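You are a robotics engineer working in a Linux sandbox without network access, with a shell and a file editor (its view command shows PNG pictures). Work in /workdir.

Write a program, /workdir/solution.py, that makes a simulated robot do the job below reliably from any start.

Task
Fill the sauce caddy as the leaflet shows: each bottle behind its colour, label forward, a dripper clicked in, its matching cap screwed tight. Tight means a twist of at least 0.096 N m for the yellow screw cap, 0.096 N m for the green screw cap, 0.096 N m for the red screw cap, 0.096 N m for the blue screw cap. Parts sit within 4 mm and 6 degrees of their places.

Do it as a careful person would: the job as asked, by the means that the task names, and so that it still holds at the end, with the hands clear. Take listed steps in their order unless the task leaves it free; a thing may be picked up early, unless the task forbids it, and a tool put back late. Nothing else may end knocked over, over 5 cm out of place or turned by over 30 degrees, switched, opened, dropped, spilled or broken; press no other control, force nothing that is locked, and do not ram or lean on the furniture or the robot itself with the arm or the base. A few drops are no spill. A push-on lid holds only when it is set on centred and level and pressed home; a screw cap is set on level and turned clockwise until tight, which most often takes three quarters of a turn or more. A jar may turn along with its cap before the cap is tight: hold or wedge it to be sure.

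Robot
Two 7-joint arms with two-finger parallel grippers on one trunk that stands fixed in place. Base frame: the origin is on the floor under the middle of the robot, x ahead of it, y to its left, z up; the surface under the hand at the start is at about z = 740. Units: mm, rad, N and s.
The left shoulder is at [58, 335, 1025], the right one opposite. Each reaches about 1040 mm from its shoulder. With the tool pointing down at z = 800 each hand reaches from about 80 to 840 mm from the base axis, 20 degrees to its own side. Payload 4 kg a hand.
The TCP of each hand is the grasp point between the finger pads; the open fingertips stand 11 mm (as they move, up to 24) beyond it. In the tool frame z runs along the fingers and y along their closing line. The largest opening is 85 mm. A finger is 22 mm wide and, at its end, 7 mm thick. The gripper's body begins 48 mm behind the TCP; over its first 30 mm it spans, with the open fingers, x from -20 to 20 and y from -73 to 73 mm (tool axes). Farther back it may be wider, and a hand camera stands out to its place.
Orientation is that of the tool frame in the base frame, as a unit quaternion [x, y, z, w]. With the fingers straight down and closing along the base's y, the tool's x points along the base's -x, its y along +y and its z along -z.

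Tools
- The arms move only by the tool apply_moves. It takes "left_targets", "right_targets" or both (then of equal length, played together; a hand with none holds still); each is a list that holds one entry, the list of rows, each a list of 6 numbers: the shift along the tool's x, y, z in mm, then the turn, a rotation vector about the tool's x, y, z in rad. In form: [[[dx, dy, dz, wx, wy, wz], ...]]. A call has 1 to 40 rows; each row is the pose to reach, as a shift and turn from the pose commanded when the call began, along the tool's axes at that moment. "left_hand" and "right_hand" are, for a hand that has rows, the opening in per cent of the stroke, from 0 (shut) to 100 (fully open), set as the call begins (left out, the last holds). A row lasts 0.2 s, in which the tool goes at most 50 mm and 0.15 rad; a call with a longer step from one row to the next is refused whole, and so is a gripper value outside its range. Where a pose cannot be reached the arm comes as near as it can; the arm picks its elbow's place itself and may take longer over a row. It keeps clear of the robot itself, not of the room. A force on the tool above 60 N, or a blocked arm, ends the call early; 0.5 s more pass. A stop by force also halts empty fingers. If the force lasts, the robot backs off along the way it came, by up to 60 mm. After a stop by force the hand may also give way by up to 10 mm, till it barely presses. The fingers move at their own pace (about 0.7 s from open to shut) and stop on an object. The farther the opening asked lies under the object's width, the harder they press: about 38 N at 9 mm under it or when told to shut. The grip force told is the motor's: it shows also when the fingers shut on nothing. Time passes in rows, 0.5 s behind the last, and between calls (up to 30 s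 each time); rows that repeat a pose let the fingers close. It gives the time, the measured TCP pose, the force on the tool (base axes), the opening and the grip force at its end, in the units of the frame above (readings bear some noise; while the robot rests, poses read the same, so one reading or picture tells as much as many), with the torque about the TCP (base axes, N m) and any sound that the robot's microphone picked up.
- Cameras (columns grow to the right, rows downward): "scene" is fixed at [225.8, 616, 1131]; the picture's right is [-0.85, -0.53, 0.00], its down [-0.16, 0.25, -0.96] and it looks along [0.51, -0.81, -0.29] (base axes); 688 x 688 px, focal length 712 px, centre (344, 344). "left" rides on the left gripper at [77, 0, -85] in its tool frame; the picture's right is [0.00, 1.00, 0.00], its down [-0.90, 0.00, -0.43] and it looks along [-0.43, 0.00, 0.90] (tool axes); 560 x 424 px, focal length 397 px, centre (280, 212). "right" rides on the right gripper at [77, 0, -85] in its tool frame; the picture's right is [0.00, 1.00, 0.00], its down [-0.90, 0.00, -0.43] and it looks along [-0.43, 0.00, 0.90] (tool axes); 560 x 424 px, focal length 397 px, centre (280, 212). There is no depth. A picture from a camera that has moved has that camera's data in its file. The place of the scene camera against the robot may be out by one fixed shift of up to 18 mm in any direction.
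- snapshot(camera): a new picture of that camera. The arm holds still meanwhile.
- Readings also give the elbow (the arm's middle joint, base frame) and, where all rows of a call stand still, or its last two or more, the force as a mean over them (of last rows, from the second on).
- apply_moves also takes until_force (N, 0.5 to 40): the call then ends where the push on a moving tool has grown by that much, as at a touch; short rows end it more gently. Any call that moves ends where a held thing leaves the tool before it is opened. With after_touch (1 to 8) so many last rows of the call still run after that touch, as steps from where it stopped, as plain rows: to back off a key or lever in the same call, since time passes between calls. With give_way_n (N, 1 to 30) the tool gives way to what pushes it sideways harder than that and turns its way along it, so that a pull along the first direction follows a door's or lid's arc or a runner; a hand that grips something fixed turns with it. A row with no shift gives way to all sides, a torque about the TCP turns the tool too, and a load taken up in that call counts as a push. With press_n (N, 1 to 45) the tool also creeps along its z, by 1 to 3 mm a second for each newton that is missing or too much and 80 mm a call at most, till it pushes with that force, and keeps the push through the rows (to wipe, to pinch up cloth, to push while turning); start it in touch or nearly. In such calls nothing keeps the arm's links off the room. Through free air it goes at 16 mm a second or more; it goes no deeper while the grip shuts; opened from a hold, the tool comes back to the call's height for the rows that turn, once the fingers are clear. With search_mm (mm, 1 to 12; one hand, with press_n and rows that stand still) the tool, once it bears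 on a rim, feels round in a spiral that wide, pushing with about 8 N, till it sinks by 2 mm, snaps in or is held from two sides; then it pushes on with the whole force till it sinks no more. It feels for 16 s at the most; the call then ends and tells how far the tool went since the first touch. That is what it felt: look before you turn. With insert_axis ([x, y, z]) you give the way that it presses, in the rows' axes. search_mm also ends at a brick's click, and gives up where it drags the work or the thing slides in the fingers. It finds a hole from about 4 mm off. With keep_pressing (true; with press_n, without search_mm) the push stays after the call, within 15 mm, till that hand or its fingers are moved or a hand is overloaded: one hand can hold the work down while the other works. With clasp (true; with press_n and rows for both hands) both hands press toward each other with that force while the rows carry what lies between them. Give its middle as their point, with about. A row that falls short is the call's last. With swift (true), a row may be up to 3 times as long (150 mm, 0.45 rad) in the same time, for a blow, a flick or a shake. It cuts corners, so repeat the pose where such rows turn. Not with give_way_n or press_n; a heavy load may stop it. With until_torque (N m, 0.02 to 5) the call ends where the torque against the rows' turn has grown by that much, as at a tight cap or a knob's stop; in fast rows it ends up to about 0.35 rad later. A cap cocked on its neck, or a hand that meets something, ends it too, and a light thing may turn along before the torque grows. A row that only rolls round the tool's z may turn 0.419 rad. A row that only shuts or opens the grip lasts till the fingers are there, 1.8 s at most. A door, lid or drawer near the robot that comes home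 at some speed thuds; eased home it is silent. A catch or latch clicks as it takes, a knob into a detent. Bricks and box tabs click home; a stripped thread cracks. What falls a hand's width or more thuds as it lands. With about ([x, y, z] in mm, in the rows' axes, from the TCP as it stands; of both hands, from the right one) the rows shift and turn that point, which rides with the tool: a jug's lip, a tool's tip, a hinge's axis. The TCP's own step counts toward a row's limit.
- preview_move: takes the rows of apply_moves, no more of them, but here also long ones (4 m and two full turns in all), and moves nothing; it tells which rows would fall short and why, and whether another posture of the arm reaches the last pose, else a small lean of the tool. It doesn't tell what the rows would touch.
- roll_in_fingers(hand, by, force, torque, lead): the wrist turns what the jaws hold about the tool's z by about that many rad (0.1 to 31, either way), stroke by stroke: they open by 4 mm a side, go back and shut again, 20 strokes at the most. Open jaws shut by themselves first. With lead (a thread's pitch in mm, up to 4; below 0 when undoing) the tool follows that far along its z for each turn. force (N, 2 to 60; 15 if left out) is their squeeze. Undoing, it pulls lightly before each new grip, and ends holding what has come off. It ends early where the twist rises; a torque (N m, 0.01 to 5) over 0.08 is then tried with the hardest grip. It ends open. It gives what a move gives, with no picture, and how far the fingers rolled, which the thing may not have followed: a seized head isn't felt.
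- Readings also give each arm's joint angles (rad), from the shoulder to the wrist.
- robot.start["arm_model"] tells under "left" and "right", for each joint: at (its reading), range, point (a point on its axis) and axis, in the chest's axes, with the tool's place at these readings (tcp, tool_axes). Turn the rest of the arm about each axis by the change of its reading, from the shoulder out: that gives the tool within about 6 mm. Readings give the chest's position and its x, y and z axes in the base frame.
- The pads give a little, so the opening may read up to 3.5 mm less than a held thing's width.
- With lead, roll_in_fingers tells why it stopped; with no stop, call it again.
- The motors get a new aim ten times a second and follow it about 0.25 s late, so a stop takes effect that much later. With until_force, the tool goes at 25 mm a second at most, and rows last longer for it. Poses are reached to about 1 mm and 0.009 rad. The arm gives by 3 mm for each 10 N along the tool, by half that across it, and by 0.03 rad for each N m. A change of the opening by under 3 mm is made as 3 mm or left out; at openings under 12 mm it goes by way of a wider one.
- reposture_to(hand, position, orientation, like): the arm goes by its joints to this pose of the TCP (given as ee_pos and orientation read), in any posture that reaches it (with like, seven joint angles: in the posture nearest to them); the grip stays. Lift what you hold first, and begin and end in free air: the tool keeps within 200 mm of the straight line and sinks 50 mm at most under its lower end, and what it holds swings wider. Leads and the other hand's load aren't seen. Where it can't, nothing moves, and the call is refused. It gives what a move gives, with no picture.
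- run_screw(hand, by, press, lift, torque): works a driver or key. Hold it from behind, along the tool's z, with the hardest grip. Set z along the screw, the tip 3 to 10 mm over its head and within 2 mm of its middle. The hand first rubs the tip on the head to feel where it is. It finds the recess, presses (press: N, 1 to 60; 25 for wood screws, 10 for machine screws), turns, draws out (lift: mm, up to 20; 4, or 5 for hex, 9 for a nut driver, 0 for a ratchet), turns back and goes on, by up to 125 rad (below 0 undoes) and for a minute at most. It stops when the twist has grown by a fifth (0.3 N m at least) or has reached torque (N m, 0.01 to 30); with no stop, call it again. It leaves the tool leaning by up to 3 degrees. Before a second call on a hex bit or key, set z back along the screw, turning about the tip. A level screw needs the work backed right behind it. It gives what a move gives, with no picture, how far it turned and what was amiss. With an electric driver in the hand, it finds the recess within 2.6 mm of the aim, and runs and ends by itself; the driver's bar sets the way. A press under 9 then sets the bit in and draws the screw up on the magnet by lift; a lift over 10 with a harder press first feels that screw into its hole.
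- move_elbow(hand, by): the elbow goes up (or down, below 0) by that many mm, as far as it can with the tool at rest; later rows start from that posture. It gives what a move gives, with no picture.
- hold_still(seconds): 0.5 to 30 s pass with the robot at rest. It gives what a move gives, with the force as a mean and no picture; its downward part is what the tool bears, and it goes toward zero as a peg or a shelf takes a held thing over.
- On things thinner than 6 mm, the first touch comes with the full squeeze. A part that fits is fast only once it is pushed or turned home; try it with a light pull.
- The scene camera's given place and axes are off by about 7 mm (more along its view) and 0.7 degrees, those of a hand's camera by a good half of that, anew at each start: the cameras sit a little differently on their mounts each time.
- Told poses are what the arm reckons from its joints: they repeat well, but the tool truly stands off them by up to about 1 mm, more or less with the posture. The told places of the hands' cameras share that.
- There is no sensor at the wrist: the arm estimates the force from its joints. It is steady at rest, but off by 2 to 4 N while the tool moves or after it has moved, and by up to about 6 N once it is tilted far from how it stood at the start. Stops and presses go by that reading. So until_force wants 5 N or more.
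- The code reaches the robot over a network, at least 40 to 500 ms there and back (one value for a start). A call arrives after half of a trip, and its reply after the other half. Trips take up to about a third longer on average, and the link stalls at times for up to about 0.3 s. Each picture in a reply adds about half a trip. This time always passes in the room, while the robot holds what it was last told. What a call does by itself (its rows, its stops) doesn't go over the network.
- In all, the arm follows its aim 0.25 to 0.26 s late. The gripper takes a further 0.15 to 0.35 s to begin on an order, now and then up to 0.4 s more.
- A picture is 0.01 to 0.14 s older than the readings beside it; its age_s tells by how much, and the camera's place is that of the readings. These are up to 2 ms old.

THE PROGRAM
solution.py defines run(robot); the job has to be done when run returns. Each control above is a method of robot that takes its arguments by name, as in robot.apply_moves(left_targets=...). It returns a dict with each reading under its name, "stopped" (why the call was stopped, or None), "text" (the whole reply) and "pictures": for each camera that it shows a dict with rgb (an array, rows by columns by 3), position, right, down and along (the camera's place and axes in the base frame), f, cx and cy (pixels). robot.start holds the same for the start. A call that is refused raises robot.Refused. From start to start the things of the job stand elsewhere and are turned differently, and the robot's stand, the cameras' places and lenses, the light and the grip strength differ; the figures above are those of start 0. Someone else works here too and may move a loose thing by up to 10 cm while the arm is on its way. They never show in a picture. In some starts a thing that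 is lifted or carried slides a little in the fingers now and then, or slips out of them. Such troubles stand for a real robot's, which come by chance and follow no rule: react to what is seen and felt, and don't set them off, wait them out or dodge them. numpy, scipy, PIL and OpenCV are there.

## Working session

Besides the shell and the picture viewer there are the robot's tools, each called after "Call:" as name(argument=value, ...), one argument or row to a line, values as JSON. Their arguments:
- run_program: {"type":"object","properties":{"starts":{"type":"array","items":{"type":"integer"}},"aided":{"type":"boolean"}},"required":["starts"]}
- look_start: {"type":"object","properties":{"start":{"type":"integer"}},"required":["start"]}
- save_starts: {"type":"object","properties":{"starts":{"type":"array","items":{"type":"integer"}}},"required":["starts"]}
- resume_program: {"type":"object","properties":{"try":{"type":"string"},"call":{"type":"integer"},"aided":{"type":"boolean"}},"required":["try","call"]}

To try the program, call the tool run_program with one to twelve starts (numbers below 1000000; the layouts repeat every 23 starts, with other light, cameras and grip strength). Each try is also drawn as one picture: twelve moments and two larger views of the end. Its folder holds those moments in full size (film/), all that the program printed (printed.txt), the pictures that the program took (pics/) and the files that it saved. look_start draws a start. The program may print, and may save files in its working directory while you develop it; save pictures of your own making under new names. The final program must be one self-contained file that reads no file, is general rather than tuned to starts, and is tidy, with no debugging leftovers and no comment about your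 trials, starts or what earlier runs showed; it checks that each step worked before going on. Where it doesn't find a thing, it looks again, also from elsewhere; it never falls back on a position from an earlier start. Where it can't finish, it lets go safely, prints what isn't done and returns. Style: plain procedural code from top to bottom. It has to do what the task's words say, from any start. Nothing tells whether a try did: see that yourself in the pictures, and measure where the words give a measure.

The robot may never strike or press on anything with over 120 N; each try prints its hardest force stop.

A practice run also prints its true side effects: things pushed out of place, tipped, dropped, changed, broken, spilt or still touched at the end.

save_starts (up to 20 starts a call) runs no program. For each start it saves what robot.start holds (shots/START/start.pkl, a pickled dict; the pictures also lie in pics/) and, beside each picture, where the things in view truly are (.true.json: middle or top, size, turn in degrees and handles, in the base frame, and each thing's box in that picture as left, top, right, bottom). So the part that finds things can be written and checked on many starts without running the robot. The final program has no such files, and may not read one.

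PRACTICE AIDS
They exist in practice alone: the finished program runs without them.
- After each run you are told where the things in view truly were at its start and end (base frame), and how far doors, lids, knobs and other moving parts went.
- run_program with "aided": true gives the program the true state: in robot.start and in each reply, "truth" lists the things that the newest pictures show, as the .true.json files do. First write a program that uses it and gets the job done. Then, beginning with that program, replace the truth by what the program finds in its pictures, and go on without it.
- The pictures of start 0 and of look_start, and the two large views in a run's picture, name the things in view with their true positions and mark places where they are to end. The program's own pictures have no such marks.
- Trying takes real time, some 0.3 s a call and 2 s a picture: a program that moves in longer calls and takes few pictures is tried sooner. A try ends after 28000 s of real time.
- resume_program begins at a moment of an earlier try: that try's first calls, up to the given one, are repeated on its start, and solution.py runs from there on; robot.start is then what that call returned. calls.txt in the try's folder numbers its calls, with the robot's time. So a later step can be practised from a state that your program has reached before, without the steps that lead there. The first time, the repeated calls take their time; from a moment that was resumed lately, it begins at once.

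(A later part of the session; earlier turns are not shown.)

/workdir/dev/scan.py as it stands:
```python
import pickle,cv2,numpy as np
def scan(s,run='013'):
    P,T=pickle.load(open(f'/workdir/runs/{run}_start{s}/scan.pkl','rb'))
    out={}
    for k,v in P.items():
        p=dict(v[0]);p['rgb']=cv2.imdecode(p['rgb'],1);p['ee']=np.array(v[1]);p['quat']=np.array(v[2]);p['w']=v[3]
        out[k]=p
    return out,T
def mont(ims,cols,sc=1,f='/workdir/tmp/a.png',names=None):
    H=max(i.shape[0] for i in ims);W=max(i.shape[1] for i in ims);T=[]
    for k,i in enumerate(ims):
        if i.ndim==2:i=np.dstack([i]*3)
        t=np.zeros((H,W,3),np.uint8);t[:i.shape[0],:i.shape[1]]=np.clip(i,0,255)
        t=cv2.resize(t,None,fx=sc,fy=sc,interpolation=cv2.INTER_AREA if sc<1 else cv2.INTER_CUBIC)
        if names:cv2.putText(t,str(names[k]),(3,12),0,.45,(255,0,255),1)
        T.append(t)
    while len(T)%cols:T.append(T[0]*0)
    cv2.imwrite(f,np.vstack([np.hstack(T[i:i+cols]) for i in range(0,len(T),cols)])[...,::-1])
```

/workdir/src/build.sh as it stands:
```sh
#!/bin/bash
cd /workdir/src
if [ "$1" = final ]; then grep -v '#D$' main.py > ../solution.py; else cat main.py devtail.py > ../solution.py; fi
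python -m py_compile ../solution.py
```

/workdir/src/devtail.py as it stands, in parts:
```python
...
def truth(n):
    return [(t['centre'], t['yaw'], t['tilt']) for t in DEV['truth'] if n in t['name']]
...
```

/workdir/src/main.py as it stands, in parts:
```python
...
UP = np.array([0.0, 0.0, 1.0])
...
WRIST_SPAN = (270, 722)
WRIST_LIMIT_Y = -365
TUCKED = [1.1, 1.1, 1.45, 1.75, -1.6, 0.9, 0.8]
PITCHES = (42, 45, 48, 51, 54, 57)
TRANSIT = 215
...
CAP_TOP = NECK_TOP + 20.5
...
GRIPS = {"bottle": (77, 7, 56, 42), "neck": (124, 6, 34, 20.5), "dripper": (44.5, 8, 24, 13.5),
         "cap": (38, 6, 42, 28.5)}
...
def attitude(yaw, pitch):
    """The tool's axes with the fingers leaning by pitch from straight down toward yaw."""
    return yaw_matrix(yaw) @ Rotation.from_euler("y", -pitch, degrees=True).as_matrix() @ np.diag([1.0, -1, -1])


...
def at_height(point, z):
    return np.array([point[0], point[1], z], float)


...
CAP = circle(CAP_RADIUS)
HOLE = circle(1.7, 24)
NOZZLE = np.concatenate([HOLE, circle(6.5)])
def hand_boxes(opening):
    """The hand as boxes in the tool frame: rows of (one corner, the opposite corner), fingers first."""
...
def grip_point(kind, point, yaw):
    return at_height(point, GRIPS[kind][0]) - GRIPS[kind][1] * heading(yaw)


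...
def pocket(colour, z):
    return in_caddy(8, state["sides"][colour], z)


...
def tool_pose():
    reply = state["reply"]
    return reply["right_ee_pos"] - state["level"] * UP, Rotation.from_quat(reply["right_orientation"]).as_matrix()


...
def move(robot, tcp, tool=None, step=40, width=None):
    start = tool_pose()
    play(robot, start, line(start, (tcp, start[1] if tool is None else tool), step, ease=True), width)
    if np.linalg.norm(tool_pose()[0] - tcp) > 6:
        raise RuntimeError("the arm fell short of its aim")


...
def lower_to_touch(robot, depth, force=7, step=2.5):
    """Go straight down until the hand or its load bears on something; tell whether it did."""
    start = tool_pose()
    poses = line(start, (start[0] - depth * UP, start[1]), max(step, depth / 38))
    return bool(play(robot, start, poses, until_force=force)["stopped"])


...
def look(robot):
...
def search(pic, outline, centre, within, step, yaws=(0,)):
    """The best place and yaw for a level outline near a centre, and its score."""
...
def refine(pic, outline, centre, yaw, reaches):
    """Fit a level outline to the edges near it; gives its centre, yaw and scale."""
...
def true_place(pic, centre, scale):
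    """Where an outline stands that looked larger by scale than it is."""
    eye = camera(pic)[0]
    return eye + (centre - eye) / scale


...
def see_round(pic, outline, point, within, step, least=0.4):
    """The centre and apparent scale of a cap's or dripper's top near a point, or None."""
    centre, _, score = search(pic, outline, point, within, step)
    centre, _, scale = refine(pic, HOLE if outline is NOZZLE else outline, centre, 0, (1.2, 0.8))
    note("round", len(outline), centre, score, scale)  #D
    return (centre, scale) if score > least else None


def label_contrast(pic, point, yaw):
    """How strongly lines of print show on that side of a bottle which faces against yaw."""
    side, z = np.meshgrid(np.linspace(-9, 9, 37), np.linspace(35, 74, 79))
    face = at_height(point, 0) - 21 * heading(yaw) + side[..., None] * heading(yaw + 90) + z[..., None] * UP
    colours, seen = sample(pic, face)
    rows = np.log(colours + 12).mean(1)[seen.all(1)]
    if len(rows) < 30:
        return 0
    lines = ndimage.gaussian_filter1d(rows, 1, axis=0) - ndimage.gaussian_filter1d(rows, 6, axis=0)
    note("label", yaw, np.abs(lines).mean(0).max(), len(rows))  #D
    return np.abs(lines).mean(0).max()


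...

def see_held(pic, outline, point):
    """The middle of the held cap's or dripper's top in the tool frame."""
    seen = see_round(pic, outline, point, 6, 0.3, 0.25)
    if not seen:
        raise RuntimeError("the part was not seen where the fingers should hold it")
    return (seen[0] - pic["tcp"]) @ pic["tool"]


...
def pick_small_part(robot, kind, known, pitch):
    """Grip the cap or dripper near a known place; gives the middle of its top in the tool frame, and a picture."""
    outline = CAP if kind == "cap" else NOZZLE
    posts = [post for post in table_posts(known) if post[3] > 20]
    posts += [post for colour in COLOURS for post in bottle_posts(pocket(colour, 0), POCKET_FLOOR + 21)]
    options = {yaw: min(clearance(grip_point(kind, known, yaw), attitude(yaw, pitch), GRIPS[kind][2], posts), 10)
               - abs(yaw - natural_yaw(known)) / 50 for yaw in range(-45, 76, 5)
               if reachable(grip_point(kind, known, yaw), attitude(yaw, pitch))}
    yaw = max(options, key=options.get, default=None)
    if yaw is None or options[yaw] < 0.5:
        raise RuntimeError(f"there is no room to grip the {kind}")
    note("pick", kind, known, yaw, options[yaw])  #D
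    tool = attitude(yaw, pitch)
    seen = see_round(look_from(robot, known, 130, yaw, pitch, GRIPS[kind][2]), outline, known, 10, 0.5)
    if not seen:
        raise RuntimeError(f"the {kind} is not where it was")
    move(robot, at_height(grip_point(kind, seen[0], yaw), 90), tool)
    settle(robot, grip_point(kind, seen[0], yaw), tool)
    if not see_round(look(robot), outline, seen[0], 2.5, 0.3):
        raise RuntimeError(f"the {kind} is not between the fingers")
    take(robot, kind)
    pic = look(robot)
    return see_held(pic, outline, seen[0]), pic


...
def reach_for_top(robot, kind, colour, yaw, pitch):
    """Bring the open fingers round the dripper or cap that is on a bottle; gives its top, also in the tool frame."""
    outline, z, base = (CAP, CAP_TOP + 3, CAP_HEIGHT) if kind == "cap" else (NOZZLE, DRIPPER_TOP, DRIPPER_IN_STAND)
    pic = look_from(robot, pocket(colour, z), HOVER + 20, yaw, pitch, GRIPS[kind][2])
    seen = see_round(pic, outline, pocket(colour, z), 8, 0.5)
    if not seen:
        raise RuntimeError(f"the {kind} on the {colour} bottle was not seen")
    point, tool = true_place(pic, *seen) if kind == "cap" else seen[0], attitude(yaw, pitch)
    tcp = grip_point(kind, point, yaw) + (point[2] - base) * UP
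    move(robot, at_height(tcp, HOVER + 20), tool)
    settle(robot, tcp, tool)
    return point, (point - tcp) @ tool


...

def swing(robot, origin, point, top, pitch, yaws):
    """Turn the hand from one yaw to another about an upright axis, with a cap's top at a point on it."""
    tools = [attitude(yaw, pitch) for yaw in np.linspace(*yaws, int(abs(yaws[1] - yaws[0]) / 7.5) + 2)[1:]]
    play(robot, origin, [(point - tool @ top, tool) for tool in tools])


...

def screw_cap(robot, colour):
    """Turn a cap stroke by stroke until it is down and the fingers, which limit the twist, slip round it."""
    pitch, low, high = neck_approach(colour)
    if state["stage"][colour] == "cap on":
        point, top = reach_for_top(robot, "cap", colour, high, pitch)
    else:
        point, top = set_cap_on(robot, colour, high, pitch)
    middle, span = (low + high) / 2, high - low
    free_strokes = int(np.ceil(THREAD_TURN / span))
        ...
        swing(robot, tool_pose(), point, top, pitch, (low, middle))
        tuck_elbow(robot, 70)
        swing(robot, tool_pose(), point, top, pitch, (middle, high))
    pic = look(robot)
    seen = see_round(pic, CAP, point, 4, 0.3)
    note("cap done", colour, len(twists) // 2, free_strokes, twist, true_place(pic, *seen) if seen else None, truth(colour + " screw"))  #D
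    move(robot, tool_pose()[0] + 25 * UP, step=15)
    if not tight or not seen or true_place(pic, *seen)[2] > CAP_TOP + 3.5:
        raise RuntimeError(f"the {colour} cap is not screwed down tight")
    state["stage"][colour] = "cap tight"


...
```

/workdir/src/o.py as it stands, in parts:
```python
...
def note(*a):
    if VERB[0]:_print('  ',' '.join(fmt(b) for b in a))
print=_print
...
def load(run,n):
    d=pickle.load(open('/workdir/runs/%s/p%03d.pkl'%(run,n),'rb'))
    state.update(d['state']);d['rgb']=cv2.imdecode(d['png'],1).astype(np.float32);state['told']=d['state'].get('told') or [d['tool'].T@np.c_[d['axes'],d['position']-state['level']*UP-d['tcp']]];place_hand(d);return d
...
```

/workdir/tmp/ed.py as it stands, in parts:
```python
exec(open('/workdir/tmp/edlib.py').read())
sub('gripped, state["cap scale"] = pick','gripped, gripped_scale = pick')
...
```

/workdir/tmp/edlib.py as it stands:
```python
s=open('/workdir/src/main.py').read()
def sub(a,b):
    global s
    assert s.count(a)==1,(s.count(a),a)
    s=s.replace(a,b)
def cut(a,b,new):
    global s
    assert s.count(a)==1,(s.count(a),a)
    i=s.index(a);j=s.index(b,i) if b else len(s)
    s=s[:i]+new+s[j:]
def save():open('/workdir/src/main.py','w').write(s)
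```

```bash
cd /workdir; cp src/main.py src/main_v5.py; cp solution.py src/solution_v5_final.py; sed -n '/^def reach_for_top/,/^def press_home/p;/^def screw_cap/,/^# ---/p' src/main.py; python - <<'E'
exec(open('/workdir/tmp/edlib.py').read())
cut('''    pic = look(robot)
    seen = see_round(pic, CAP, point, 4, 0.3)''','''        raise RuntimeError(f"the {colour} cap is not screwed''','''    height = feel_cap(robot, point)
    note("cap done", colour, len(twists) // 2, free_strokes, twist, pitch, height, truth(colour + " screw"))  #D
    if not tight or abs(height - CAP_TOP) > 3.5:
''')
sub('def screw_cap(robot, colour):','''def feel_cap(robot, point):
    """Lift the hand off the cap whose top is near a point, and feel that top's height with the shut fingertips."""
    tcp, tool = tool_pose()
    corner = tool @ hand_boxes(0)[0].diagonal().tolist() if False else tool @ FINGERTIP
    move(robot, at_height(tcp, point[2] + 12 - corner[2]), step=15)
    move(robot, point + 12 * UP - corner, width=0)
    lower_to_touch(robot, 20)
    height = (tool_pose()[0] + corner)[2]
    move(robot, tool_pose()[0] + 15 * UP, step=15, width=GRIPS["cap"][2])
    return height


def screw_cap(robot, colour):''')
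sub('tool @ hand_boxes(0)[0].diagonal().tolist() if False else tool @ FINGERTIP','tool @ FINGERTIP')
sub('WRIST_LIMIT_Y = -365\n','WRIST_LIMIT_Y = -365\nFINGERTIP = [-11, 0, 24]\n')
sub('point, tool = true_place(pic, *seen) if kind == "cap" else seen[0], attitude(yaw, pitch)','point, tool = seen[0], attitude(yaw, pitch)')
save()
E
grep -n "see_round\|seen\[" src/main.py | grep -v "#D"
```

```text
def reach_for_top(robot, kind, colour, yaw, pitch):
    """Bring the open fingers round the dripper or cap that is on a bottle; gives its top, also in the tool frame."""
    outline, z, base = (CAP, CAP_TOP + 3, CAP_HEIGHT) if kind == "cap" else (NOZZLE, DRIPPER_TOP, DRIPPER_IN_STAND)
    pic = look_from(robot, pocket(colour, z), HOVER + 20, yaw, pitch, GRIPS[kind][2])
    seen = see_round(pic, outline, pocket(colour, z), 8, 0.5)
    if not seen:
        raise RuntimeError(f"the {kind} on the {colour} bottle was not seen")
    point, tool = true_place(pic, *seen) if kind == "cap" else seen[0], attitude(yaw, pitch)
    tcp = grip_point(kind, point, yaw) + (point[2] - base) * UP
    move(robot, at_height(tcp, HOVER + 20), tool)
    settle(robot, tcp, tool)
    return point, (point - tcp) @ tool


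def press_home(robot, yaw):
def screw_cap(robot, colour):
    """Turn a cap stroke by stroke until it is down and the fingers, which limit the twist, slip round it."""
    pitch, low, high = neck_approach(colour)
    if state["stage"][colour] == "cap on":
        point, top = reach_for_top(robot, "cap", colour, high, pitch)
    else:
        point, top = set_cap_on(robot, colour, high, pitch)
    middle, span = (low + high) / 2, high - low
    free_strokes = int(np.ceil(THREAD_TURN / span))
    twists = state["twists"]
    for _ in range(free_strokes + 8):
        set_fingers(robot, SCREW_GRIP)
        for yaws in ((high, middle), (middle, low)):
            point[2] = max(point[2] - THREAD_PITCH * span / 720, CAP_TOP)
            swing(robot, state["aim"], point - 1.5 * UP, top, pitch, yaws)
            twists.append(twist_felt())
        note("stroke", len(twists) // 2 * span, np.array(twists[-2:]), tool_pose()[0] + tool_pose()[1] @ top - point, state["reply"]["right_ft_force"], state["reply"]["right_finger_force"])  #D
        set_fingers(robot, GRIPS["cap"][2] - 4)
        twist = np.mean(twists[-4:]) - np.mean(twists[:2 * free_strokes - 4])
        tight = len(twists) >= 2 * free_strokes + 4 and twist > TIGHT
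        if tight:
            break
        swing(robot, tool_pose(), point, top, pitch, (low, middle))
        tuck_elbow(robot, 70)
        swing(robot, tool_pose(), point, top, pitch, (middle, high))
    pic = look(robot)
    seen = see_round(pic, CAP, point, 4, 0.3)
    note("cap done", colour, len(twists) // 2, free_strokes, twist, true_place(pic, *seen) if seen else None, truth(colour + " screw"))  #D
    move(robot, tool_pose()[0] + 25 * UP, step=15)
    if not tight or not seen or true_place(pic, *seen)[2] > CAP_TOP + 3.5:
        raise RuntimeError(f"the {colour} cap is not screwed down tight")
    state["stage"][colour] = "cap tight"


# ---------------------------------------------------------------- the job
620:            arms, normals = turned(TAGS, seen[1])
621:            offsets, good = edge_offsets(pic, seen[0] + seen[2] * arms, normals, 2)
622:            views.append((pic, TAGS[good], project(pic, seen[0] + seen[2] * arms + offsets[:, None] * normals)[good]))
672:    arm = yaw_matrix(seen[1]) @ [8, state["sides"][colour], 0]
673:    state["caddy"] = (seen[0] + (seen[2] - 1) * arm, seen[1])
684:    state["caddy"] = (at_height(true_place(pic, seen[0], seen[2]), CADDY_TOP), seen[1])
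705:def see_round(pic, outline, point, within, step, least=0.4):
951:    seen = see_round(pic, outline, point, 6, 0.3, 0.25)
954:    return (seen[0] - pic["tcp"]) @ pic["tool"]
976:    seen = see_round(look_from(robot, known, 130, yaw, pitch, GRIPS[kind][2]), outline, known, 10, 0.5)
979:    move(robot, at_height(grip_point(kind, seen[0], yaw), 90), tool)
980:    settle(robot, grip_point(kind, seen[0], yaw), tool)
981:    if not see_round(look(robot), outline, seen[0], 2.5, 0.3):
985:    return see_held(pic, outline, seen[0]), pic
999:    seen = see_round(pic, outline, pocket(colour, z), 8, 0.5)
1002:    point, tool = seen[0], attitude(yaw, pitch)
1060:    seen = see_round(look_from(robot, point, HOVER + 15, yaw, pitch, 56), NOZZLE, point, 7, 0.4)
1065:    carried = bring_over(robot, top, at_height(seen[0], NECK_TOP + CAP_HEIGHT + 12), tool)
1069:    start = at_height(seen[0], THREAD_START)
```

```bash
cd /workdir; sed -n '/^def see_round/,/^def label_contrast/p;/^def see_held/,/^def press_home/p;/^def set_cap_on/,/^def swing/p' src/main.py | grep -n "#D" | cut -c1-200; python - <<'E'
exec(open('/workdir/tmp/edlib.py').read())
import re
i=s.index('def see_round');j=s.index('def label_contrast')
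s=s[:i]+'''def see_round(pic, outline, point, within, step, least=0.4):
    """The centre of a cap's or dripper's top near a point, or None."""
    centre, _, score = search(pic, outline, point, within, step)
    note("round score", score)  #D
    if score <= least:
        return None
    return refine(pic, HOLE if outline is NOZZLE else outline, centre, 0, (1.2, 0.8))[0]


'''+s[j:]
i=s.index('def see_held');j=s.index('def swing')
t=s[i:j]
t=t.replace('if not seen:','if seen is None:').replace('seen[0]','seen')
t=t.replace('if not see_round(look(robot), outline, seen, 2.5, 0.3):','if see_round(look(robot), outline, seen, 2.5, 0.3) is None:')
s=s[:i]+t+s[j:]
cut('''    seen = see_round(pic, outline, pocket(colour, z), 8, 0.5)''','''    tcp = grip_point(kind, point, yaw) + (point''','''    point = see_round(pic, outline, pocket(colour, z), 8, 0.5)
    if point is None:
        raise RuntimeError(f"the {kind} on the {colour} bottle was not seen")
    tool = attitude(yaw, pitch)
''')
save()
E
sed -n '/^def see_held/,/^def press_home/p;/^def set_cap_on/,/^def swing/p' src/main.py | cut -c1-190; src/build.sh
```

```text
5:    note("round", len(outline), centre, score, scale)  #D
35:    note("pick", kind, known, yaw, options[yaw])  #D
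83:    note("cap front", cap_front(carried, top), cap_front(gripped, top))  #D
def see_held(pic, outline, point):
    """The middle of the held cap's or dripper's top in the tool frame."""
    seen = see_round(pic, outline, point, 6, 0.3, 0.25)
    if seen is None:
        raise RuntimeError("the part was not seen where the fingers should hold it")
    return (seen - pic["tcp"]) @ pic["tool"]


def cap_front(pic, top):
    """How much farther ahead the held cap's far edge shows than its top, given in the tool frame, implies."""
    normals = np.array([heading(yaw_of(pic["tool"]) + turn) for turn in range(-40, 41, 4)])
    return np.median(edge_offsets(pic, pic["tcp"] + pic["tool"] @ top + CAP_RADIUS * normals, normals, 3)[0])


def pick_small_part(robot, kind, known, pitch):
    """Grip the cap or dripper near a known place; gives the middle of its top in the tool frame, and a picture."""
    outline = CAP if kind == "cap" else NOZZLE
    posts = [post for post in table_posts(known) if post[3] > 20]
    posts += [post for colour in COLOURS for post in bottle_posts(pocket(colour, 0), POCKET_FLOOR + 21)]
    options = {yaw: min(clearance(grip_point(kind, known, yaw), attitude(yaw, pitch), GRIPS[kind][2], posts), 10)
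               - abs(yaw - natural_yaw(known)) / 50 for yaw in range(-45, 76, 5)
               if reachable(grip_point(kind, known, yaw), attitude(yaw, pitch))}
    yaw = max(options, key=options.get, default=None)
    if yaw is None or options[yaw] < 0.5:
        raise RuntimeError(f"there is no room to grip the {kind}")
    note("pick", kind, known, yaw, options[yaw])  #D
    tool = attitude(yaw, pitch)
    seen = see_round(look_from(robot, known, 130, yaw, pitch, GRIPS[kind][2]), outline, known, 10, 0.5)
    if seen is None:
        raise RuntimeError(f"the {kind} is not where it was")
    move(robot, at_height(grip_point(kind, seen, yaw), 90), tool)
    settle(robot, grip_point(kind, seen, yaw), tool)
    if see_round(look(robot), outline, seen, 2.5, 0.3) is None:
        raise RuntimeError(f"the {kind} is not between the fingers")
    take(robot, kind)
    pic = look(robot)
    return see_held(pic, outline, seen), pic


def bring_over(robot, top, goal, tool):
    """Carry the held part's top to a goal and take a picture of how it sits in the fingers."""
    travel(robot, at_height(goal - tool @ top, TRANSIT), tool)
    settle(robot, goal - tool @ top, tool)
    return look(robot)


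def reach_for_top(robot, kind, colour, yaw, pitch):
    """Bring the open fingers round the dripper or cap that is on a bottle; gives its top, also in the tool frame."""
    outline, z, base = (CAP, CAP_TOP + 3, CAP_HEIGHT) if kind == "cap" else (NOZZLE, DRIPPER_TOP, DRIPPER_IN_STAND)
    pic = look_from(robot, pocket(colour, z), HOVER + 20, yaw, pitch, GRIPS[kind][2])
    point = see_round(pic, outline, pocket(colour, z), 8, 0.5)
    if point is None:
        raise RuntimeError(f"the {kind} on the {colour} bottle was not seen")
    tool = attitude(yaw, pitch)
    tcp = grip_point(kind, point, yaw) + (point[2] - base) * UP
    move(robot, at_height(tcp, HOVER + 20), tool)
    settle(robot, tcp, tool)
    return point, (point - tcp) @ tool


def press_home(robot, yaw):
def set_cap_on(robot, colour, yaw, pitch):
    """Set a bottle's cap level on its thread; gives the cap's top, and that in the tool frame."""
    if colour not in state["caps"]:
        raise RuntimeError(f"the {colour} cap was not found")
    tool = attitude(yaw, pitch)
    point = pocket(colour, DRIPPER_TOP)
    seen = see_round(look_from(robot, point, HOVER + 15, yaw, pitch, 56), NOZZLE, point, 7, 0.4)
    if seen is None:
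        raise RuntimeError(f"the dripper of the {colour} bottle was not seen")
    top, gripped = pick_small_part(robot, "cap", state["caps"][colour], pitch)
    del state["caps"][colour]
    carried = bring_over(robot, top, at_height(seen, NECK_TOP + CAP_HEIGHT + 12), tool)
    note("cap front", cap_front(carried, top), cap_front(gripped, top))  #D
    if abs(cap_front(carried, top) - cap_front(gripped, top)) > 0.6 + 0.2 * state["failures"]:
        raise RuntimeError(f"the {colour} cap has slid in the fingers and may not be level")
    start = at_height(seen, THREAD_START)
    if not lower_into(robot, start - tool @ top, tool, 12, 3.5):
        raise RuntimeError(f"the {colour} cap did not go onto its neck")
    state["held"], state["twists"], state["stage"][colour] = None, [], "cap on"
    return start, top


def swing(robot, origin, point, top, pitch, yaws):
```

Call:
run_program(
  starts=[113,110,122,104,119,107],
  aided=true,
)

```text
start 113: the program ran to its end; ended at 1248 s after 902 calls; force stops 0; side effects: none; picture: runs/025_start113/film.png
truly, at the start (base frame, mm): sauce caddy middle [788.0, 27.0, 758.0], turned -94.0 degrees; yellow-label bottle middle [776.0, -262.0, 798.0], turned -113.0 degrees; green-label bottle middle [613.0, -203.0, 798.0], turned -82.0 degrees; red-label bottle middle [645.0, -113.0, 798.0], turned -104.0 degrees; blue-label bottle middle [701.0, -259.0, 798.0], turned -101.0 degrees; white dripper middle [657.0, 99.0, 760.0], turned 3.0 degrees; yellow screw cap middle [543.0, 65.0, 757.0], turned -1.0 degrees; white dripper middle [660.0, 51.0, 760.0], turned 3.0 degrees; green screw cap middle [576.0, -143.0, 757.0], turned -8.0 degrees; white dripper middle [662.0, 3.0, 760.0], turned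 3.0 degrees; red screw cap middle [617.0, 162.0, 757.0], turned 39.0 degrees; white dripper middle [664.0, -45.0, 760.0], turned 3.0 degrees; blue screw cap middle [568.0, -70.0, 757.0], turned -36.0 degrees; dripper stand middle [661.0, 27.0, 748.0], turned -87.0 degrees
truly, at the end (base frame, mm): sauce caddy middle [788.0, 28.0, 758.0], turned -94.0 degrees; yellow-label bottle middle [802.0, 129.0, 808.0], turned -96.0 degrees; green-label bottle middle [798.0, 61.0, 808.0], turned -96.0 degrees; red-label bottle middle [794.0, -7.0, 808.0], turned -96.0 degrees; blue-label bottle middle [789.0, -75.0, 808.0], turned -96.0 degrees; white dripper middle [802.0, 129.0, 870.0], turned 2.0 degrees; yellow screw cap middle [802.0, 129.0, 869.0], turned 16.0 degrees; white dripper middle [798.0, 61.0, 870.0], turned -4.0 degrees; green screw cap middle [798.0, 61.0, 869.0], turned 25.0 degrees; white dripper middle [794.0, -7.0, 870.0], turned -3.0 degrees; red screw cap middle [794.0, -7.0, 869.0], turned 56.0 degrees; white dripper middle [789.0, -75.0, 870.0], turned -4.0 degrees; blue screw cap middle [789.0, -75.0, 869.0], turned -15.0 degrees; sauce caddy leaflet middle [975.0, -34.0, 873.0], turned -87.0 degrees; dripper stand middle [661.0, 27.0, 748.0], turned -87.0 degrees
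Trying again: the cap is not between the fingers
Done: four bottles are in their pockets, with drippers clicked in and caps tight.
calls 902 pics 94 clock 1248.2 real 1380

start 110: the program ran to its end; ended at 1351 s after 889 calls; force stops 0; side effects: none; picture: runs/025_start110/film.png
truly, at the start (base frame, mm): sauce caddy middle [790.0, 21.0, 758.0], turned -86.0 degrees; yellow-label bottle middle [728.0, -277.0, 798.0], turned -55.0 degrees; green-label bottle middle [634.0, -207.0, 798.0], turned -113.0 degrees; red-label bottle middle [705.0, -210.0, 798.0], turned -88.0 degrees; blue-label bottle middle [606.0, -316.0, 798.0], turned -81.0 degrees; white dripper middle [682.0, 10.0, 760.0], turned -13.0 degrees; yellow screw cap middle [672.0, 103.0, 757.0], turned 35.0 degrees; white dripper middle [671.0, -36.0, 760.0], turned -13.0 degrees; green screw cap middle [590.0, -108.0, 757.0], turned 1.0 degrees; white dripper middle [660.0, -83.0, 760.0], turned -13.0 degrees; red screw cap middle [573.0, 58.0, 757.0], turned 21.0 degrees; white dripper middle [649.0, -130.0, 760.0], turned -13.0 degrees; blue screw cap middle [547.0, -35.0, 757.0], turned -19.0 degrees; dripper stand middle [665.0, -60.0, 748.0], turned -103.0 degrees
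truly, at the end (base frame, mm): sauce caddy middle [790.0, 21.0, 758.0], turned -86.0 degrees; yellow-label bottle middle [791.0, 123.0, 808.0], turned -87.0 degrees; green-label bottle middle [796.0, 55.0, 808.0], turned -89.0 degrees; red-label bottle middle [800.0, -12.0, 808.0], turned -88.0 degrees; blue-label bottle middle [805.0, -80.0, 808.0], turned -89.0 degrees; white dripper middle [791.0, 123.0, 870.0], turned -21.0 degrees; yellow screw cap middle [791.0, 123.0, 869.0], turned 66.0 degrees; white dripper middle [796.0, 55.0, 870.0], turned 0.0 degrees; green screw cap middle [796.0, 55.0, 869.0], turned 42.0 degrees; white dripper middle [800.0, -12.0, 870.0], turned -7.0 degrees; red screw cap middle [800.0, -12.0, 869.0], turned 52.0 degrees; blue screw cap middle [805.0, -80.0, 869.0], turned 17.0 degrees; sauce caddy leaflet middle [988.0, -79.0, 873.0], turned -86.0 degrees; dripper stand middle [665.0, -60.0, 748.0], turned -103.0 degrees
Done: four bottles are in their pockets, with drippers clicked in and caps tight.
calls 889 pics 93 clock 1350.4 real 1458

start 122: the program ran to its end; ended at 1244 s after 847 calls; force stops 0; side effects: none; picture: runs/025_start122/film.png
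truly, at the start (base frame, mm): sauce caddy middle [792.0, 12.0, 758.0], turned -79.0 degrees; yellow-label bottle middle [731.0, -255.0, 798.0], turned -85.0 degrees; green-label bottle middle [569.0, -131.0, 798.0], turned -116.0 degrees; red-label bottle middle [658.0, -205.0, 798.0], turned -69.0 degrees; blue-label bottle middle [731.0, -316.0, 798.0], turned -94.0 degrees; white dripper middle [646.0, 90.0, 760.0], turned 9.0 degrees; yellow screw cap middle [654.0, 158.0, 757.0], turned 13.0 degrees; white dripper middle [654.0, 43.0, 760.0], turned 9.0 degrees; green screw cap middle [557.0, -68.0, 757.0], turned 13.0 degrees; white dripper middle [661.0, -5.0, 760.0], turned 9.0 degrees; red screw cap middle [548.0, 54.0, 757.0], turned -14.0 degrees; white dripper middle [669.0, -52.0, 760.0], turned 9.0 degrees; blue screw cap middle [652.0, -109.0, 757.0], turned 8.0 degrees; dripper stand middle [658.0, 19.0, 748.0], turned -81.0 degrees
truly, at the end (base frame, mm): sauce caddy middle [792.0, 11.0, 758.0], turned -80.0 degrees; yellow-label bottle middle [782.0, 113.0, 808.0], turned -82.0 degrees; green-label bottle middle [794.0, 46.0, 808.0], turned -82.0 degrees; red-label bottle middle [806.0, -20.0, 808.0], turned -82.0 degrees; blue-label bottle middle [818.0, -87.0, 808.0], turned -82.0 degrees; white dripper middle [782.0, 113.0, 870.0], turned 11.0 degrees; yellow screw cap middle [782.0, 113.0, 869.0], turned 48.0 degrees; white dripper middle [794.0, 46.0, 870.0], turned 12.0 degrees; green screw cap middle [794.0, 46.0, 869.0], turned 54.0 degrees; white dripper middle [818.0, -87.0, 870.0], turned 15.0 degrees; red screw cap middle [806.0, -20.0, 869.0], turned 24.0 degrees; white dripper middle [806.0, -20.0, 870.0], turned 20.0 degrees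; blue screw cap middle [818.0, -87.0, 869.0], turned 55.0 degrees; sauce caddy leaflet middle [1009.0, -35.0, 873.0], turned -89.0 degrees; dripper stand middle [658.0, 19.0, 748.0], turned -81.0 degrees
Done: four bottles are in their pockets, with drippers clicked in and caps tight.
calls 847 pics 89 clock 1244.2 real 1340

start 104: the program ran to its end; ended at 1355 s after 826 calls; force stops 0; side effects: none; picture: runs/025_start104/film.png
truly, at the start (base frame, mm): sauce caddy middle [757.0, 38.0, 758.0], turned -89.0 degrees; yellow-label bottle middle [717.0, -261.0, 798.0], turned -69.0 degrees; green-label bottle middle [554.0, -141.0, 798.0], turned -101.0 degrees; red-label bottle middle [693.0, -187.0, 798.0], turned -94.0 degrees; blue-label bottle middle [762.0, -150.0, 798.0], turned -90.0 degrees; white dripper middle [655.0, 102.0, 760.0], turned -2.0 degrees; yellow screw cap middle [563.0, 64.0, 757.0], turned -1.0 degrees; white dripper middle [653.0, 54.0, 760.0], turned -2.0 degrees; green screw cap middle [630.0, -117.0, 757.0], turned -17.0 degrees; white dripper middle [651.0, 6.0, 760.0], turned -2.0 degrees; red screw cap middle [579.0, 136.0, 757.0], turned 31.0 degrees; white dripper middle [649.0, -42.0, 760.0], turned -2.0 degrees; blue screw cap middle [581.0, 6.0, 757.0], turned 26.0 degrees; dripper stand middle [652.0, 30.0, 748.0], turned -92.0 degrees
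truly, at the end (base frame, mm): sauce caddy middle [757.0, 38.0, 758.0], turned -89.0 degrees; yellow-label bottle middle [764.0, 140.0, 808.0], turned -92.0 degrees; green-label bottle middle [764.0, 72.0, 808.0], turned -92.0 degrees; red-label bottle middle [766.0, 5.0, 808.0], turned -91.0 degrees; blue-label bottle middle [766.0, -64.0, 808.0], turned -92.0 degrees; white dripper middle [764.0, 140.0, 870.0], turned -5.0 degrees; yellow screw cap middle [764.0, 140.0, 869.0], turned 30.0 degrees; white dripper middle [764.0, 72.0, 870.0], turned -10.0 degrees; green screw cap middle [764.0, 72.0, 869.0], turned 19.0 degrees; white dripper middle [766.0, 5.0, 870.0], turned -3.0 degrees; red screw cap middle [766.0, 5.0, 869.0], turned 53.0 degrees; white dripper middle [766.0, -64.0, 870.0], turned -2.0 degrees; blue screw cap middle [766.0, -64.0, 869.0], turned 54.0 degrees; dripper stand middle [652.0, 30.0, 748.0], turned -92.0 degrees; sauce caddy leaflet middle [981.0, -57.0, 873.0], turned -86.0 degrees
Done: four bottles are in their pockets, with drippers clicked in and caps tight.
calls 826 pics 85 clock 1354.5 real 1441

start 119: the program ran to its end; ended at 1539 s after 955 calls; force stops 0; side effects: none; picture: runs/025_start119/film.png
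truly, at the start (base frame, mm): sauce caddy middle [796.0, 31.0, 758.0], turned -79.0 degrees; yellow-label bottle middle [779.0, -280.0, 798.0], turned -66.0 degrees; green-label bottle middle [652.0, -128.0, 798.0], turned -102.0 degrees; red-label bottle middle [695.0, -225.0, 798.0], turned -86.0 degrees; blue-label bottle middle [586.0, -301.0, 798.0], turned -116.0 degrees; white dripper middle [665.0, 100.0, 760.0], turned -4.0 degrees; yellow screw cap middle [544.0, 73.0, 757.0], turned -1.0 degrees; white dripper middle [661.0, 52.0, 760.0], turned -4.0 degrees; green screw cap middle [574.0, -151.0, 757.0], turned 14.0 degrees; white dripper middle [658.0, 4.0, 760.0], turned -4.0 degrees; red screw cap middle [646.0, 181.0, 757.0], turned -8.0 degrees; white dripper middle [655.0, -44.0, 760.0], turned -4.0 degrees; blue screw cap middle [549.0, -1.0, 757.0], turned -23.0 degrees; dripper stand middle [660.0, 28.0, 748.0], turned -94.0 degrees
truly, at the end (base frame, mm): sauce caddy middle [796.0, 31.0, 758.0], turned -79.0 degrees; yellow-label bottle middle [785.0, 133.0, 808.0], turned -82.0 degrees; green-label bottle middle [798.0, 66.0, 808.0], turned -82.0 degrees; red-label bottle middle [810.0, -1.0, 808.0], turned -82.0 degrees; blue-label bottle middle [823.0, -68.0, 808.0], turned -82.0 degrees; white dripper middle [785.0, 133.0, 870.0], turned 4.0 degrees; yellow screw cap middle [785.0, 133.0, 869.0], turned 51.0 degrees; white dripper middle [798.0, 66.0, 870.0], turned -3.0 degrees; green screw cap middle [798.0, 66.0, 869.0], turned 62.0 degrees; white dripper middle [810.0, -1.0, 870.0], turned 5.0 degrees; red screw cap middle [810.0, -1.0, 869.0], turned 24.0 degrees; white dripper middle [823.0, -68.0, 870.0], turned 4.0 degrees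; blue screw cap middle [823.0, -68.0, 869.0], turned 17.0 degrees; sauce caddy leaflet middle [1004.0, -66.0, 873.0], turned -86.0 degrees; dripper stand middle [660.0, 28.0, 748.0], turned -94.0 degrees
Trying again: the cap is not between the fingers
Trying again: the blue cap has slid in the fingers and may not be level
Done: four bottles are in their pockets, with drippers clicked in and caps tight.
calls 955 pics 109 clock 1539.0 real 1577

start 107: the program ran to its end; ended at 1260 s after 882 calls; force stops 0; side effects: none; picture: runs/025_start107/film.png
truly, at the start (base frame, mm): sauce caddy middle [780.0, 33.0, 758.0], turned -96.0 degrees; yellow-label bottle middle [747.0, -251.0, 798.0], turned -95.0 degrees; green-label bottle middle [648.0, -142.0, 798.0], turned -128.0 degrees; red-label bottle middle [654.0, -209.0, 798.0], turned -89.0 degrees; blue-label bottle middle [666.0, -278.0, 798.0], turned -105.0 degrees; white dripper middle [657.0, 118.0, 760.0], turned -7.0 degrees; yellow screw cap middle [567.0, 53.0, 757.0], turned 15.0 degrees; white dripper middle [651.0, 71.0, 760.0], turned -7.0 degrees; green screw cap middle [572.0, -130.0, 757.0], turned 24.0 degrees; white dripper middle [646.0, 23.0, 760.0], turned -7.0 degrees; red screw cap middle [579.0, 146.0, 757.0], turned 16.0 degrees; white dripper middle [640.0, -24.0, 760.0], turned -7.0 degrees; blue screw cap middle [536.0, -14.0, 757.0], turned 1.0 degrees; dripper stand middle [649.0, 47.0, 748.0], turned -97.0 degrees
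truly, at the end (base frame, mm): sauce caddy middle [780.0, 33.0, 758.0], turned -96.0 degrees; yellow-label bottle middle [798.0, 133.0, 808.0], turned -98.0 degrees; green-label bottle middle [791.0, 66.0, 808.0], turned -98.0 degrees; red-label bottle middle [785.0, -2.0, 808.0], turned -98.0 degrees; blue-label bottle middle [778.0, -70.0, 808.0], turned -98.0 degrees; white dripper middle [798.0, 133.0, 870.0], turned -8.0 degrees; yellow screw cap middle [798.0, 133.0, 869.0], turned 37.0 degrees; white dripper middle [791.0, 66.0, 870.0], turned -7.0 degrees; green screw cap middle [791.0, 66.0, 869.0], turned 53.0 degrees; white dripper middle [785.0, -2.0, 870.0], turned -10.0 degrees; red screw cap middle [785.0, -2.0, 869.0], turned 31.0 degrees; white dripper middle [778.0, -70.0, 870.0], turned -16.0 degrees; blue screw cap middle [778.0, -70.0, 869.0], turned 22.0 degrees; sauce caddy leaflet middle [983.0, -141.0, 873.0], turned -86.0 degrees; dripper stand middle [649.0, 47.0, 748.0], turned -97.0 degrees
Done: four bottles are in their pockets, with drippers clicked in and caps tight.
calls 882 pics 89 clock 1259.5 real 1362
```

```bash
cd /workdir; grep -h "cap done" runs/025*/notes.txt | awk '{print $4,$5,$6,"twist",$7,"pitch",$8,"h",$9}' | column -c 200; grep -B5 "not between" runs/025*/notes.txt | cut -c1-200; grep -h " sag " runs/025*/notes.txt | awk '{print $3}' | sort | uniq -c; python - <<'E'
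exec(open('/workdir/src/o.py').read())
import re
ims=[];names=[]
for run in ('025_start113','025_start119'):
    for l in open('runs/%s/notes.txt'%run):
        if 'not between' in l:
            n=int(l.split()[0].split('/')[1])
            for k in (n-2,n-1,n):
                d=load(run,k);ims.append(d['rgb']);names.append(run+' %d'%k);print(run,k,d['tcp'],[(t['name'][:6],t['centre']) for t in d['truth'] if 'screw' in t['name'] and t['centre'][2]<800])
mont(ims,3,0.8,names=names)
E
cat > tmp/f.py <<'E'
import re,glob
import numpy as np
for f in sorted(glob.glob('/workdir/runs/025*/moves.txt')):
    F=[np.linalg.norm([float(x) for x in re.findall(r'-?[\d.]+',m)]) for m in re.findall(r' F\[(.*?)\]',open(f).read())]
    print(f[14:26],round(max(F)),end='; ')
E
python tmp/f.py
```

```text
runs/025_start113/notes.txt-748/80 round score 0.919
runs/025_start113/notes.txt-748/80 pick cap [569 -71  34] 20 9.983
runs/025_start113/notes.txt-755/81 round score 0.959
runs/025_start113/notes.txt-759/81 settle [ 0.32 -0.13  0.66] [ 0.09 -0.01  0.03]
runs/025_start113/notes.txt-760/82 round score 0.098
runs/025_start113/notes.txt:760/82 PRINT Trying again: the cap is not between the fingers
--
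runs/025_start119/notes.txt-492/74 round score 0.882
runs/025_start119/notes.txt-492/74 pick cap [ 574 -149   34] 15 9.978
runs/025_start119/notes.txt-500/75 round score 0.938
runs/025_start119/notes.txt-504/75 settle [ 0.75  0.03 -0.08] [0.36 0.06 0.41]
runs/025_start119/notes.txt-505/76 round score 0.027
runs/025_start119/notes.txt:505/76 PRINT Trying again: the cap is not between the fingers
     46 0
      2 4
025_start113 80 [790.45 -76.9  184.38] [('blue s', [568.0, -70.0, 757.0])]
025_start113 81 [567.39 -71.92 129.59] [('blue s', [568.0, -70.0, 757.0])]
025_start113 82 [562.64 -74.53  38.58] [('blue s', [559.0, 3.0, 757.0])]
025_start119 74 [796.5   66.   185.37] [('green ', [574.0, -151.0, 757.0]), ('red sc', [646.0, 181.0, 757.0]), ('blue s', [549.0, -1.0, 757.0])]
025_start119 75 [ 573.73 -148.49  130.36] [('green ', [574.0, -151.0, 757.0]), ('red sc', [646.0, 181.0, 757.0]), ('blue s', [549.0, -1.0, 757.0])]
025_start119 76 [ 569.24 -151.82   38.16] [('green ', [625.0, -128.0, 757.0]), ('red sc', [646.0, 181.0, 757.0]), ('blue s', [549.0, -1.0, 757.0])]
025_start104 28; 025_start107 30; 025_start110 25; 025_start113 33; 025_start119 33; 025_start122 28; bash: column: command not found
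```

View /workdir/tmp/a.png

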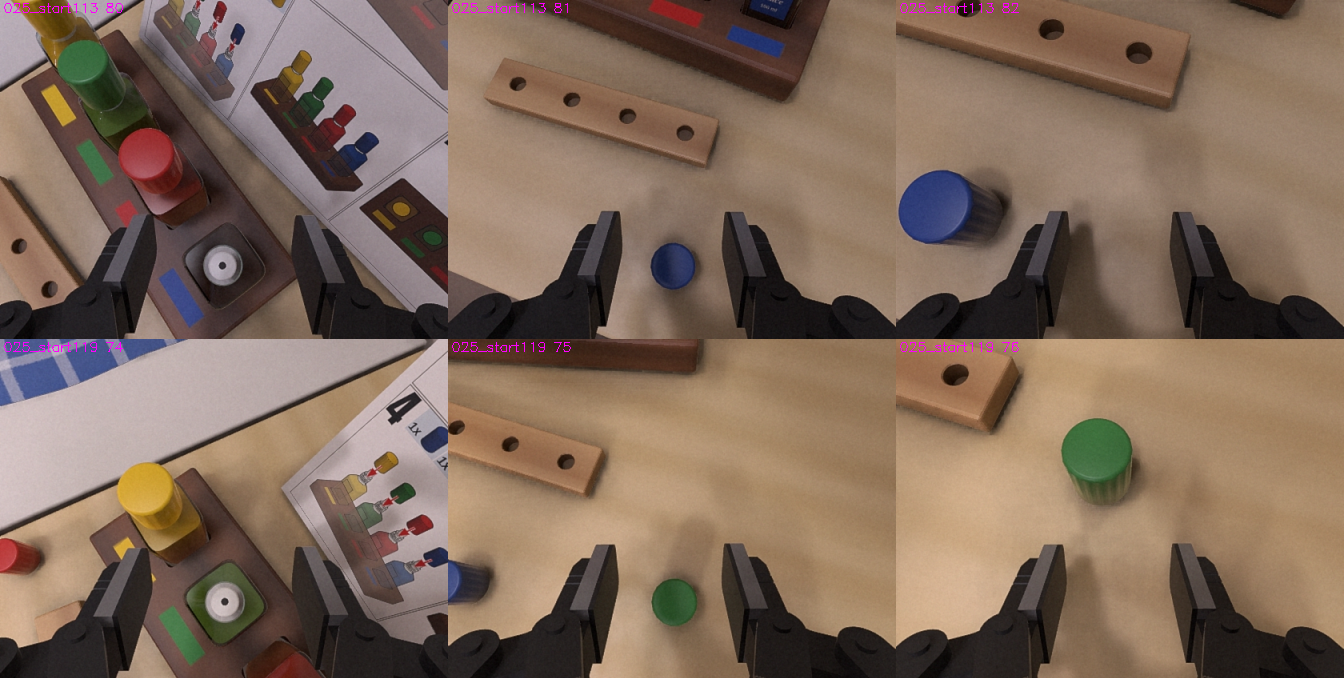

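```bash
cd /workdir; grep -h "cap done" runs/025*/notes.txt | awk '{printf "%s %s/%s twist %s pitch %s h %s\n",$4,$5,$6,$7,$8,$9}' | paste - - ; src/build.sh final; awk 'length>120' solution.py; grep -n "#D\|note(\|truth\|DEV" solution.py; python - <<'E'
import ast,re
s=open('/workdir/solution.py').read();t=ast.parse(s)
names=[n.name for n in t.body if isinstance(n,ast.FunctionDef)]+[x.id for n in t.body if isinstance(n,ast.Assign) for x in n.targets]
print('unused:',[n for n in names if len(re.findall(r'\b'+n+r'\b',s))<2])
E
sed -n '/^def feel_cap/,/^# ---/p' solution.py; sed -n 14,50p solution.py
```

```text
yellow 15/13 twist 0.282 pitch 42 h 145.976	green 13/11 twist 0.296 pitch 42 h 145.783
red 13/11 twist 0.178 pitch 42 h 145.717	blue 13/11 twist 0.225 pitch 42 h 145.421
yellow 17/15 twist 0.383 pitch 45 h 146.061	green 14/12 twist 0.262 pitch 42 h 146.143
red 13/11 twist 0.310 pitch 42 h 146.000	blue 13/11 twist 0.413 pitch 42 h 146.147
yellow 14/12 twist 0.298 pitch 42 h 145.447	green 13/11 twist 0.304 pitch 42 h 145.541
red 13/11 twist 0.119 pitch 42 h 145.425	blue 14/11 twist 0.125 pitch 42 h 145.362
yellow 17/15 twist 0.308 pitch 45 h 149.114	green 14/12 twist 0.371 pitch 42 h 148.993
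red 13/11 twist 0.293 pitch 42 h 148.355	blue 13/11 twist 0.381 pitch 42 h 147.985
yellow 14/12 twist 0.489 pitch 42 h 145.564	green 13/11 twist 0.269 pitch 42 h 145.538
red 13/11 twist 0.164 pitch 42 h 145.453	blue 13/11 twist 0.357 pitch 42 h 145.455
yellow 13/11 twist 0.380 pitch 42 h 146.366	green 13/11 twist 0.188 pitch 42 h 146.417
red 13/11 twist 0.269 pitch 42 h 146.578	blue 13/11 twist 0.257 pitch 42 h 146.667
unused: ['run']
def feel_cap(robot, point):
    """Lift the hand off the cap whose top is near a point, and feel that top's height with the shut fingertips."""
    tcp, tool = tool_pose()
    corner = tool @ FINGERTIP
    move(robot, at_height(tcp, point[2] + 12 - corner[2]), step=15)
    move(robot, point + 12 * UP - corner, width=0)
    lower_to_touch(robot, 20)
    height = (tool_pose()[0] + corner)[2]
    move(robot, tool_pose()[0] + 15 * UP, step=15, width=GRIPS["cap"][2])
    return height


def screw_cap(robot, colour):
    """Turn a cap stroke by stroke until it is down and the fingers, which limit the twist, slip round it."""
    pitch, low, high = neck_approach(colour)
    if state["stage"][colour] == "cap on":
        point, top = reach_for_top(robot, "cap", colour, high, pitch)
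    else:
        point, top = set_cap_on(robot, colour, high, pitch)
    middle, span = (low + high) / 2, high - low
    free_strokes = int(np.ceil(THREAD_TURN / span))
    twists = state["twists"]
    for _ in range(free_strokes + 8):
        set_fingers(robot, SCREW_GRIP)
        for yaws in ((high, middle), (middle, low)):
            point[2] = max(point[2] - THREAD_PITCH * span / 720, CAP_TOP)
            swing(robot, state["aim"], point - 1.5 * UP, top, pitch, yaws)
            twists.append(twist_felt())
        set_fingers(robot, GRIPS["cap"][2] - 4)
        twist = np.mean(twists[-4:]) - np.mean(twists[:2 * free_strokes - 4])
        tight = len(twists) >= 2 * free_strokes + 4 and twist > TIGHT
        if tight:
            break
        swing(robot, tool_pose(), point, top, pitch, (low, middle))
        tuck_elbow(robot, 70)
        swing(robot, tool_pose(), point, top, pitch, (middle, high))
    height = feel_cap(robot, point)
    if not tight or abs(height - CAP_TOP) > 3.5:
        raise RuntimeError(f"the {colour} cap is not screwed down tight")
    state["stage"][colour] = "cap tight"


# ---------------------------------------------------------------- the job
COLOURS = ("yellow", "green", "red", "blue")
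TRIES = 8

# The arm and the room.
SHOULDER = np.array([58.0, -335.0, 1025.0])
WRIST_LENGTH = 309.5
WRIST_SPAN = (270, 722)
WRIST_LIMIT_Y = -365
FINGERTIP = [-11, 0, 24]
TUCKED = [1.1, 1.1, 1.45, 1.75, -1.6, 0.9, 0.8]
PITCHES = (42, 45, 48, 51, 54, 57)
TRANSIT = 215
HOVER = 170

# The parts.
CADDY_TOP = 36
POCKET_FLOOR = 10
POCKET_SIDES = (102, 34, -34, -102)
BOTTLE_SHOULDER = 80
BOTTLE_RING = 109
BOTTLE_TOP = 116
NECK_TOP = POCKET_FLOOR + BOTTLE_TOP
DRIPPER_IN_STAND = 32
DRIPPER_LENGTH = 24
DRIPPER_TOP = NECK_TOP + 16
CAP_HEIGHT = 34
CAP_RADIUS = 14.25
THREAD_START = NECK_TOP + 26
THREAD_PITCH = 3
CAP_TOP = NECK_TOP + 20.5
THREAD_TURN = 730
TIGHT = 0.096

# Grips: the TCP's height, how far it stays behind the part's axis, the opening and the part's width.
GRIPS = {"bottle": (77, 7, 56, 42), "neck": (124, 6, 34, 20.5), "dripper": (44.5, 8, 24, 13.5),
         "cap": (38, 6, 42, 28.5)}
SCREW_GRIP = 22.5
```

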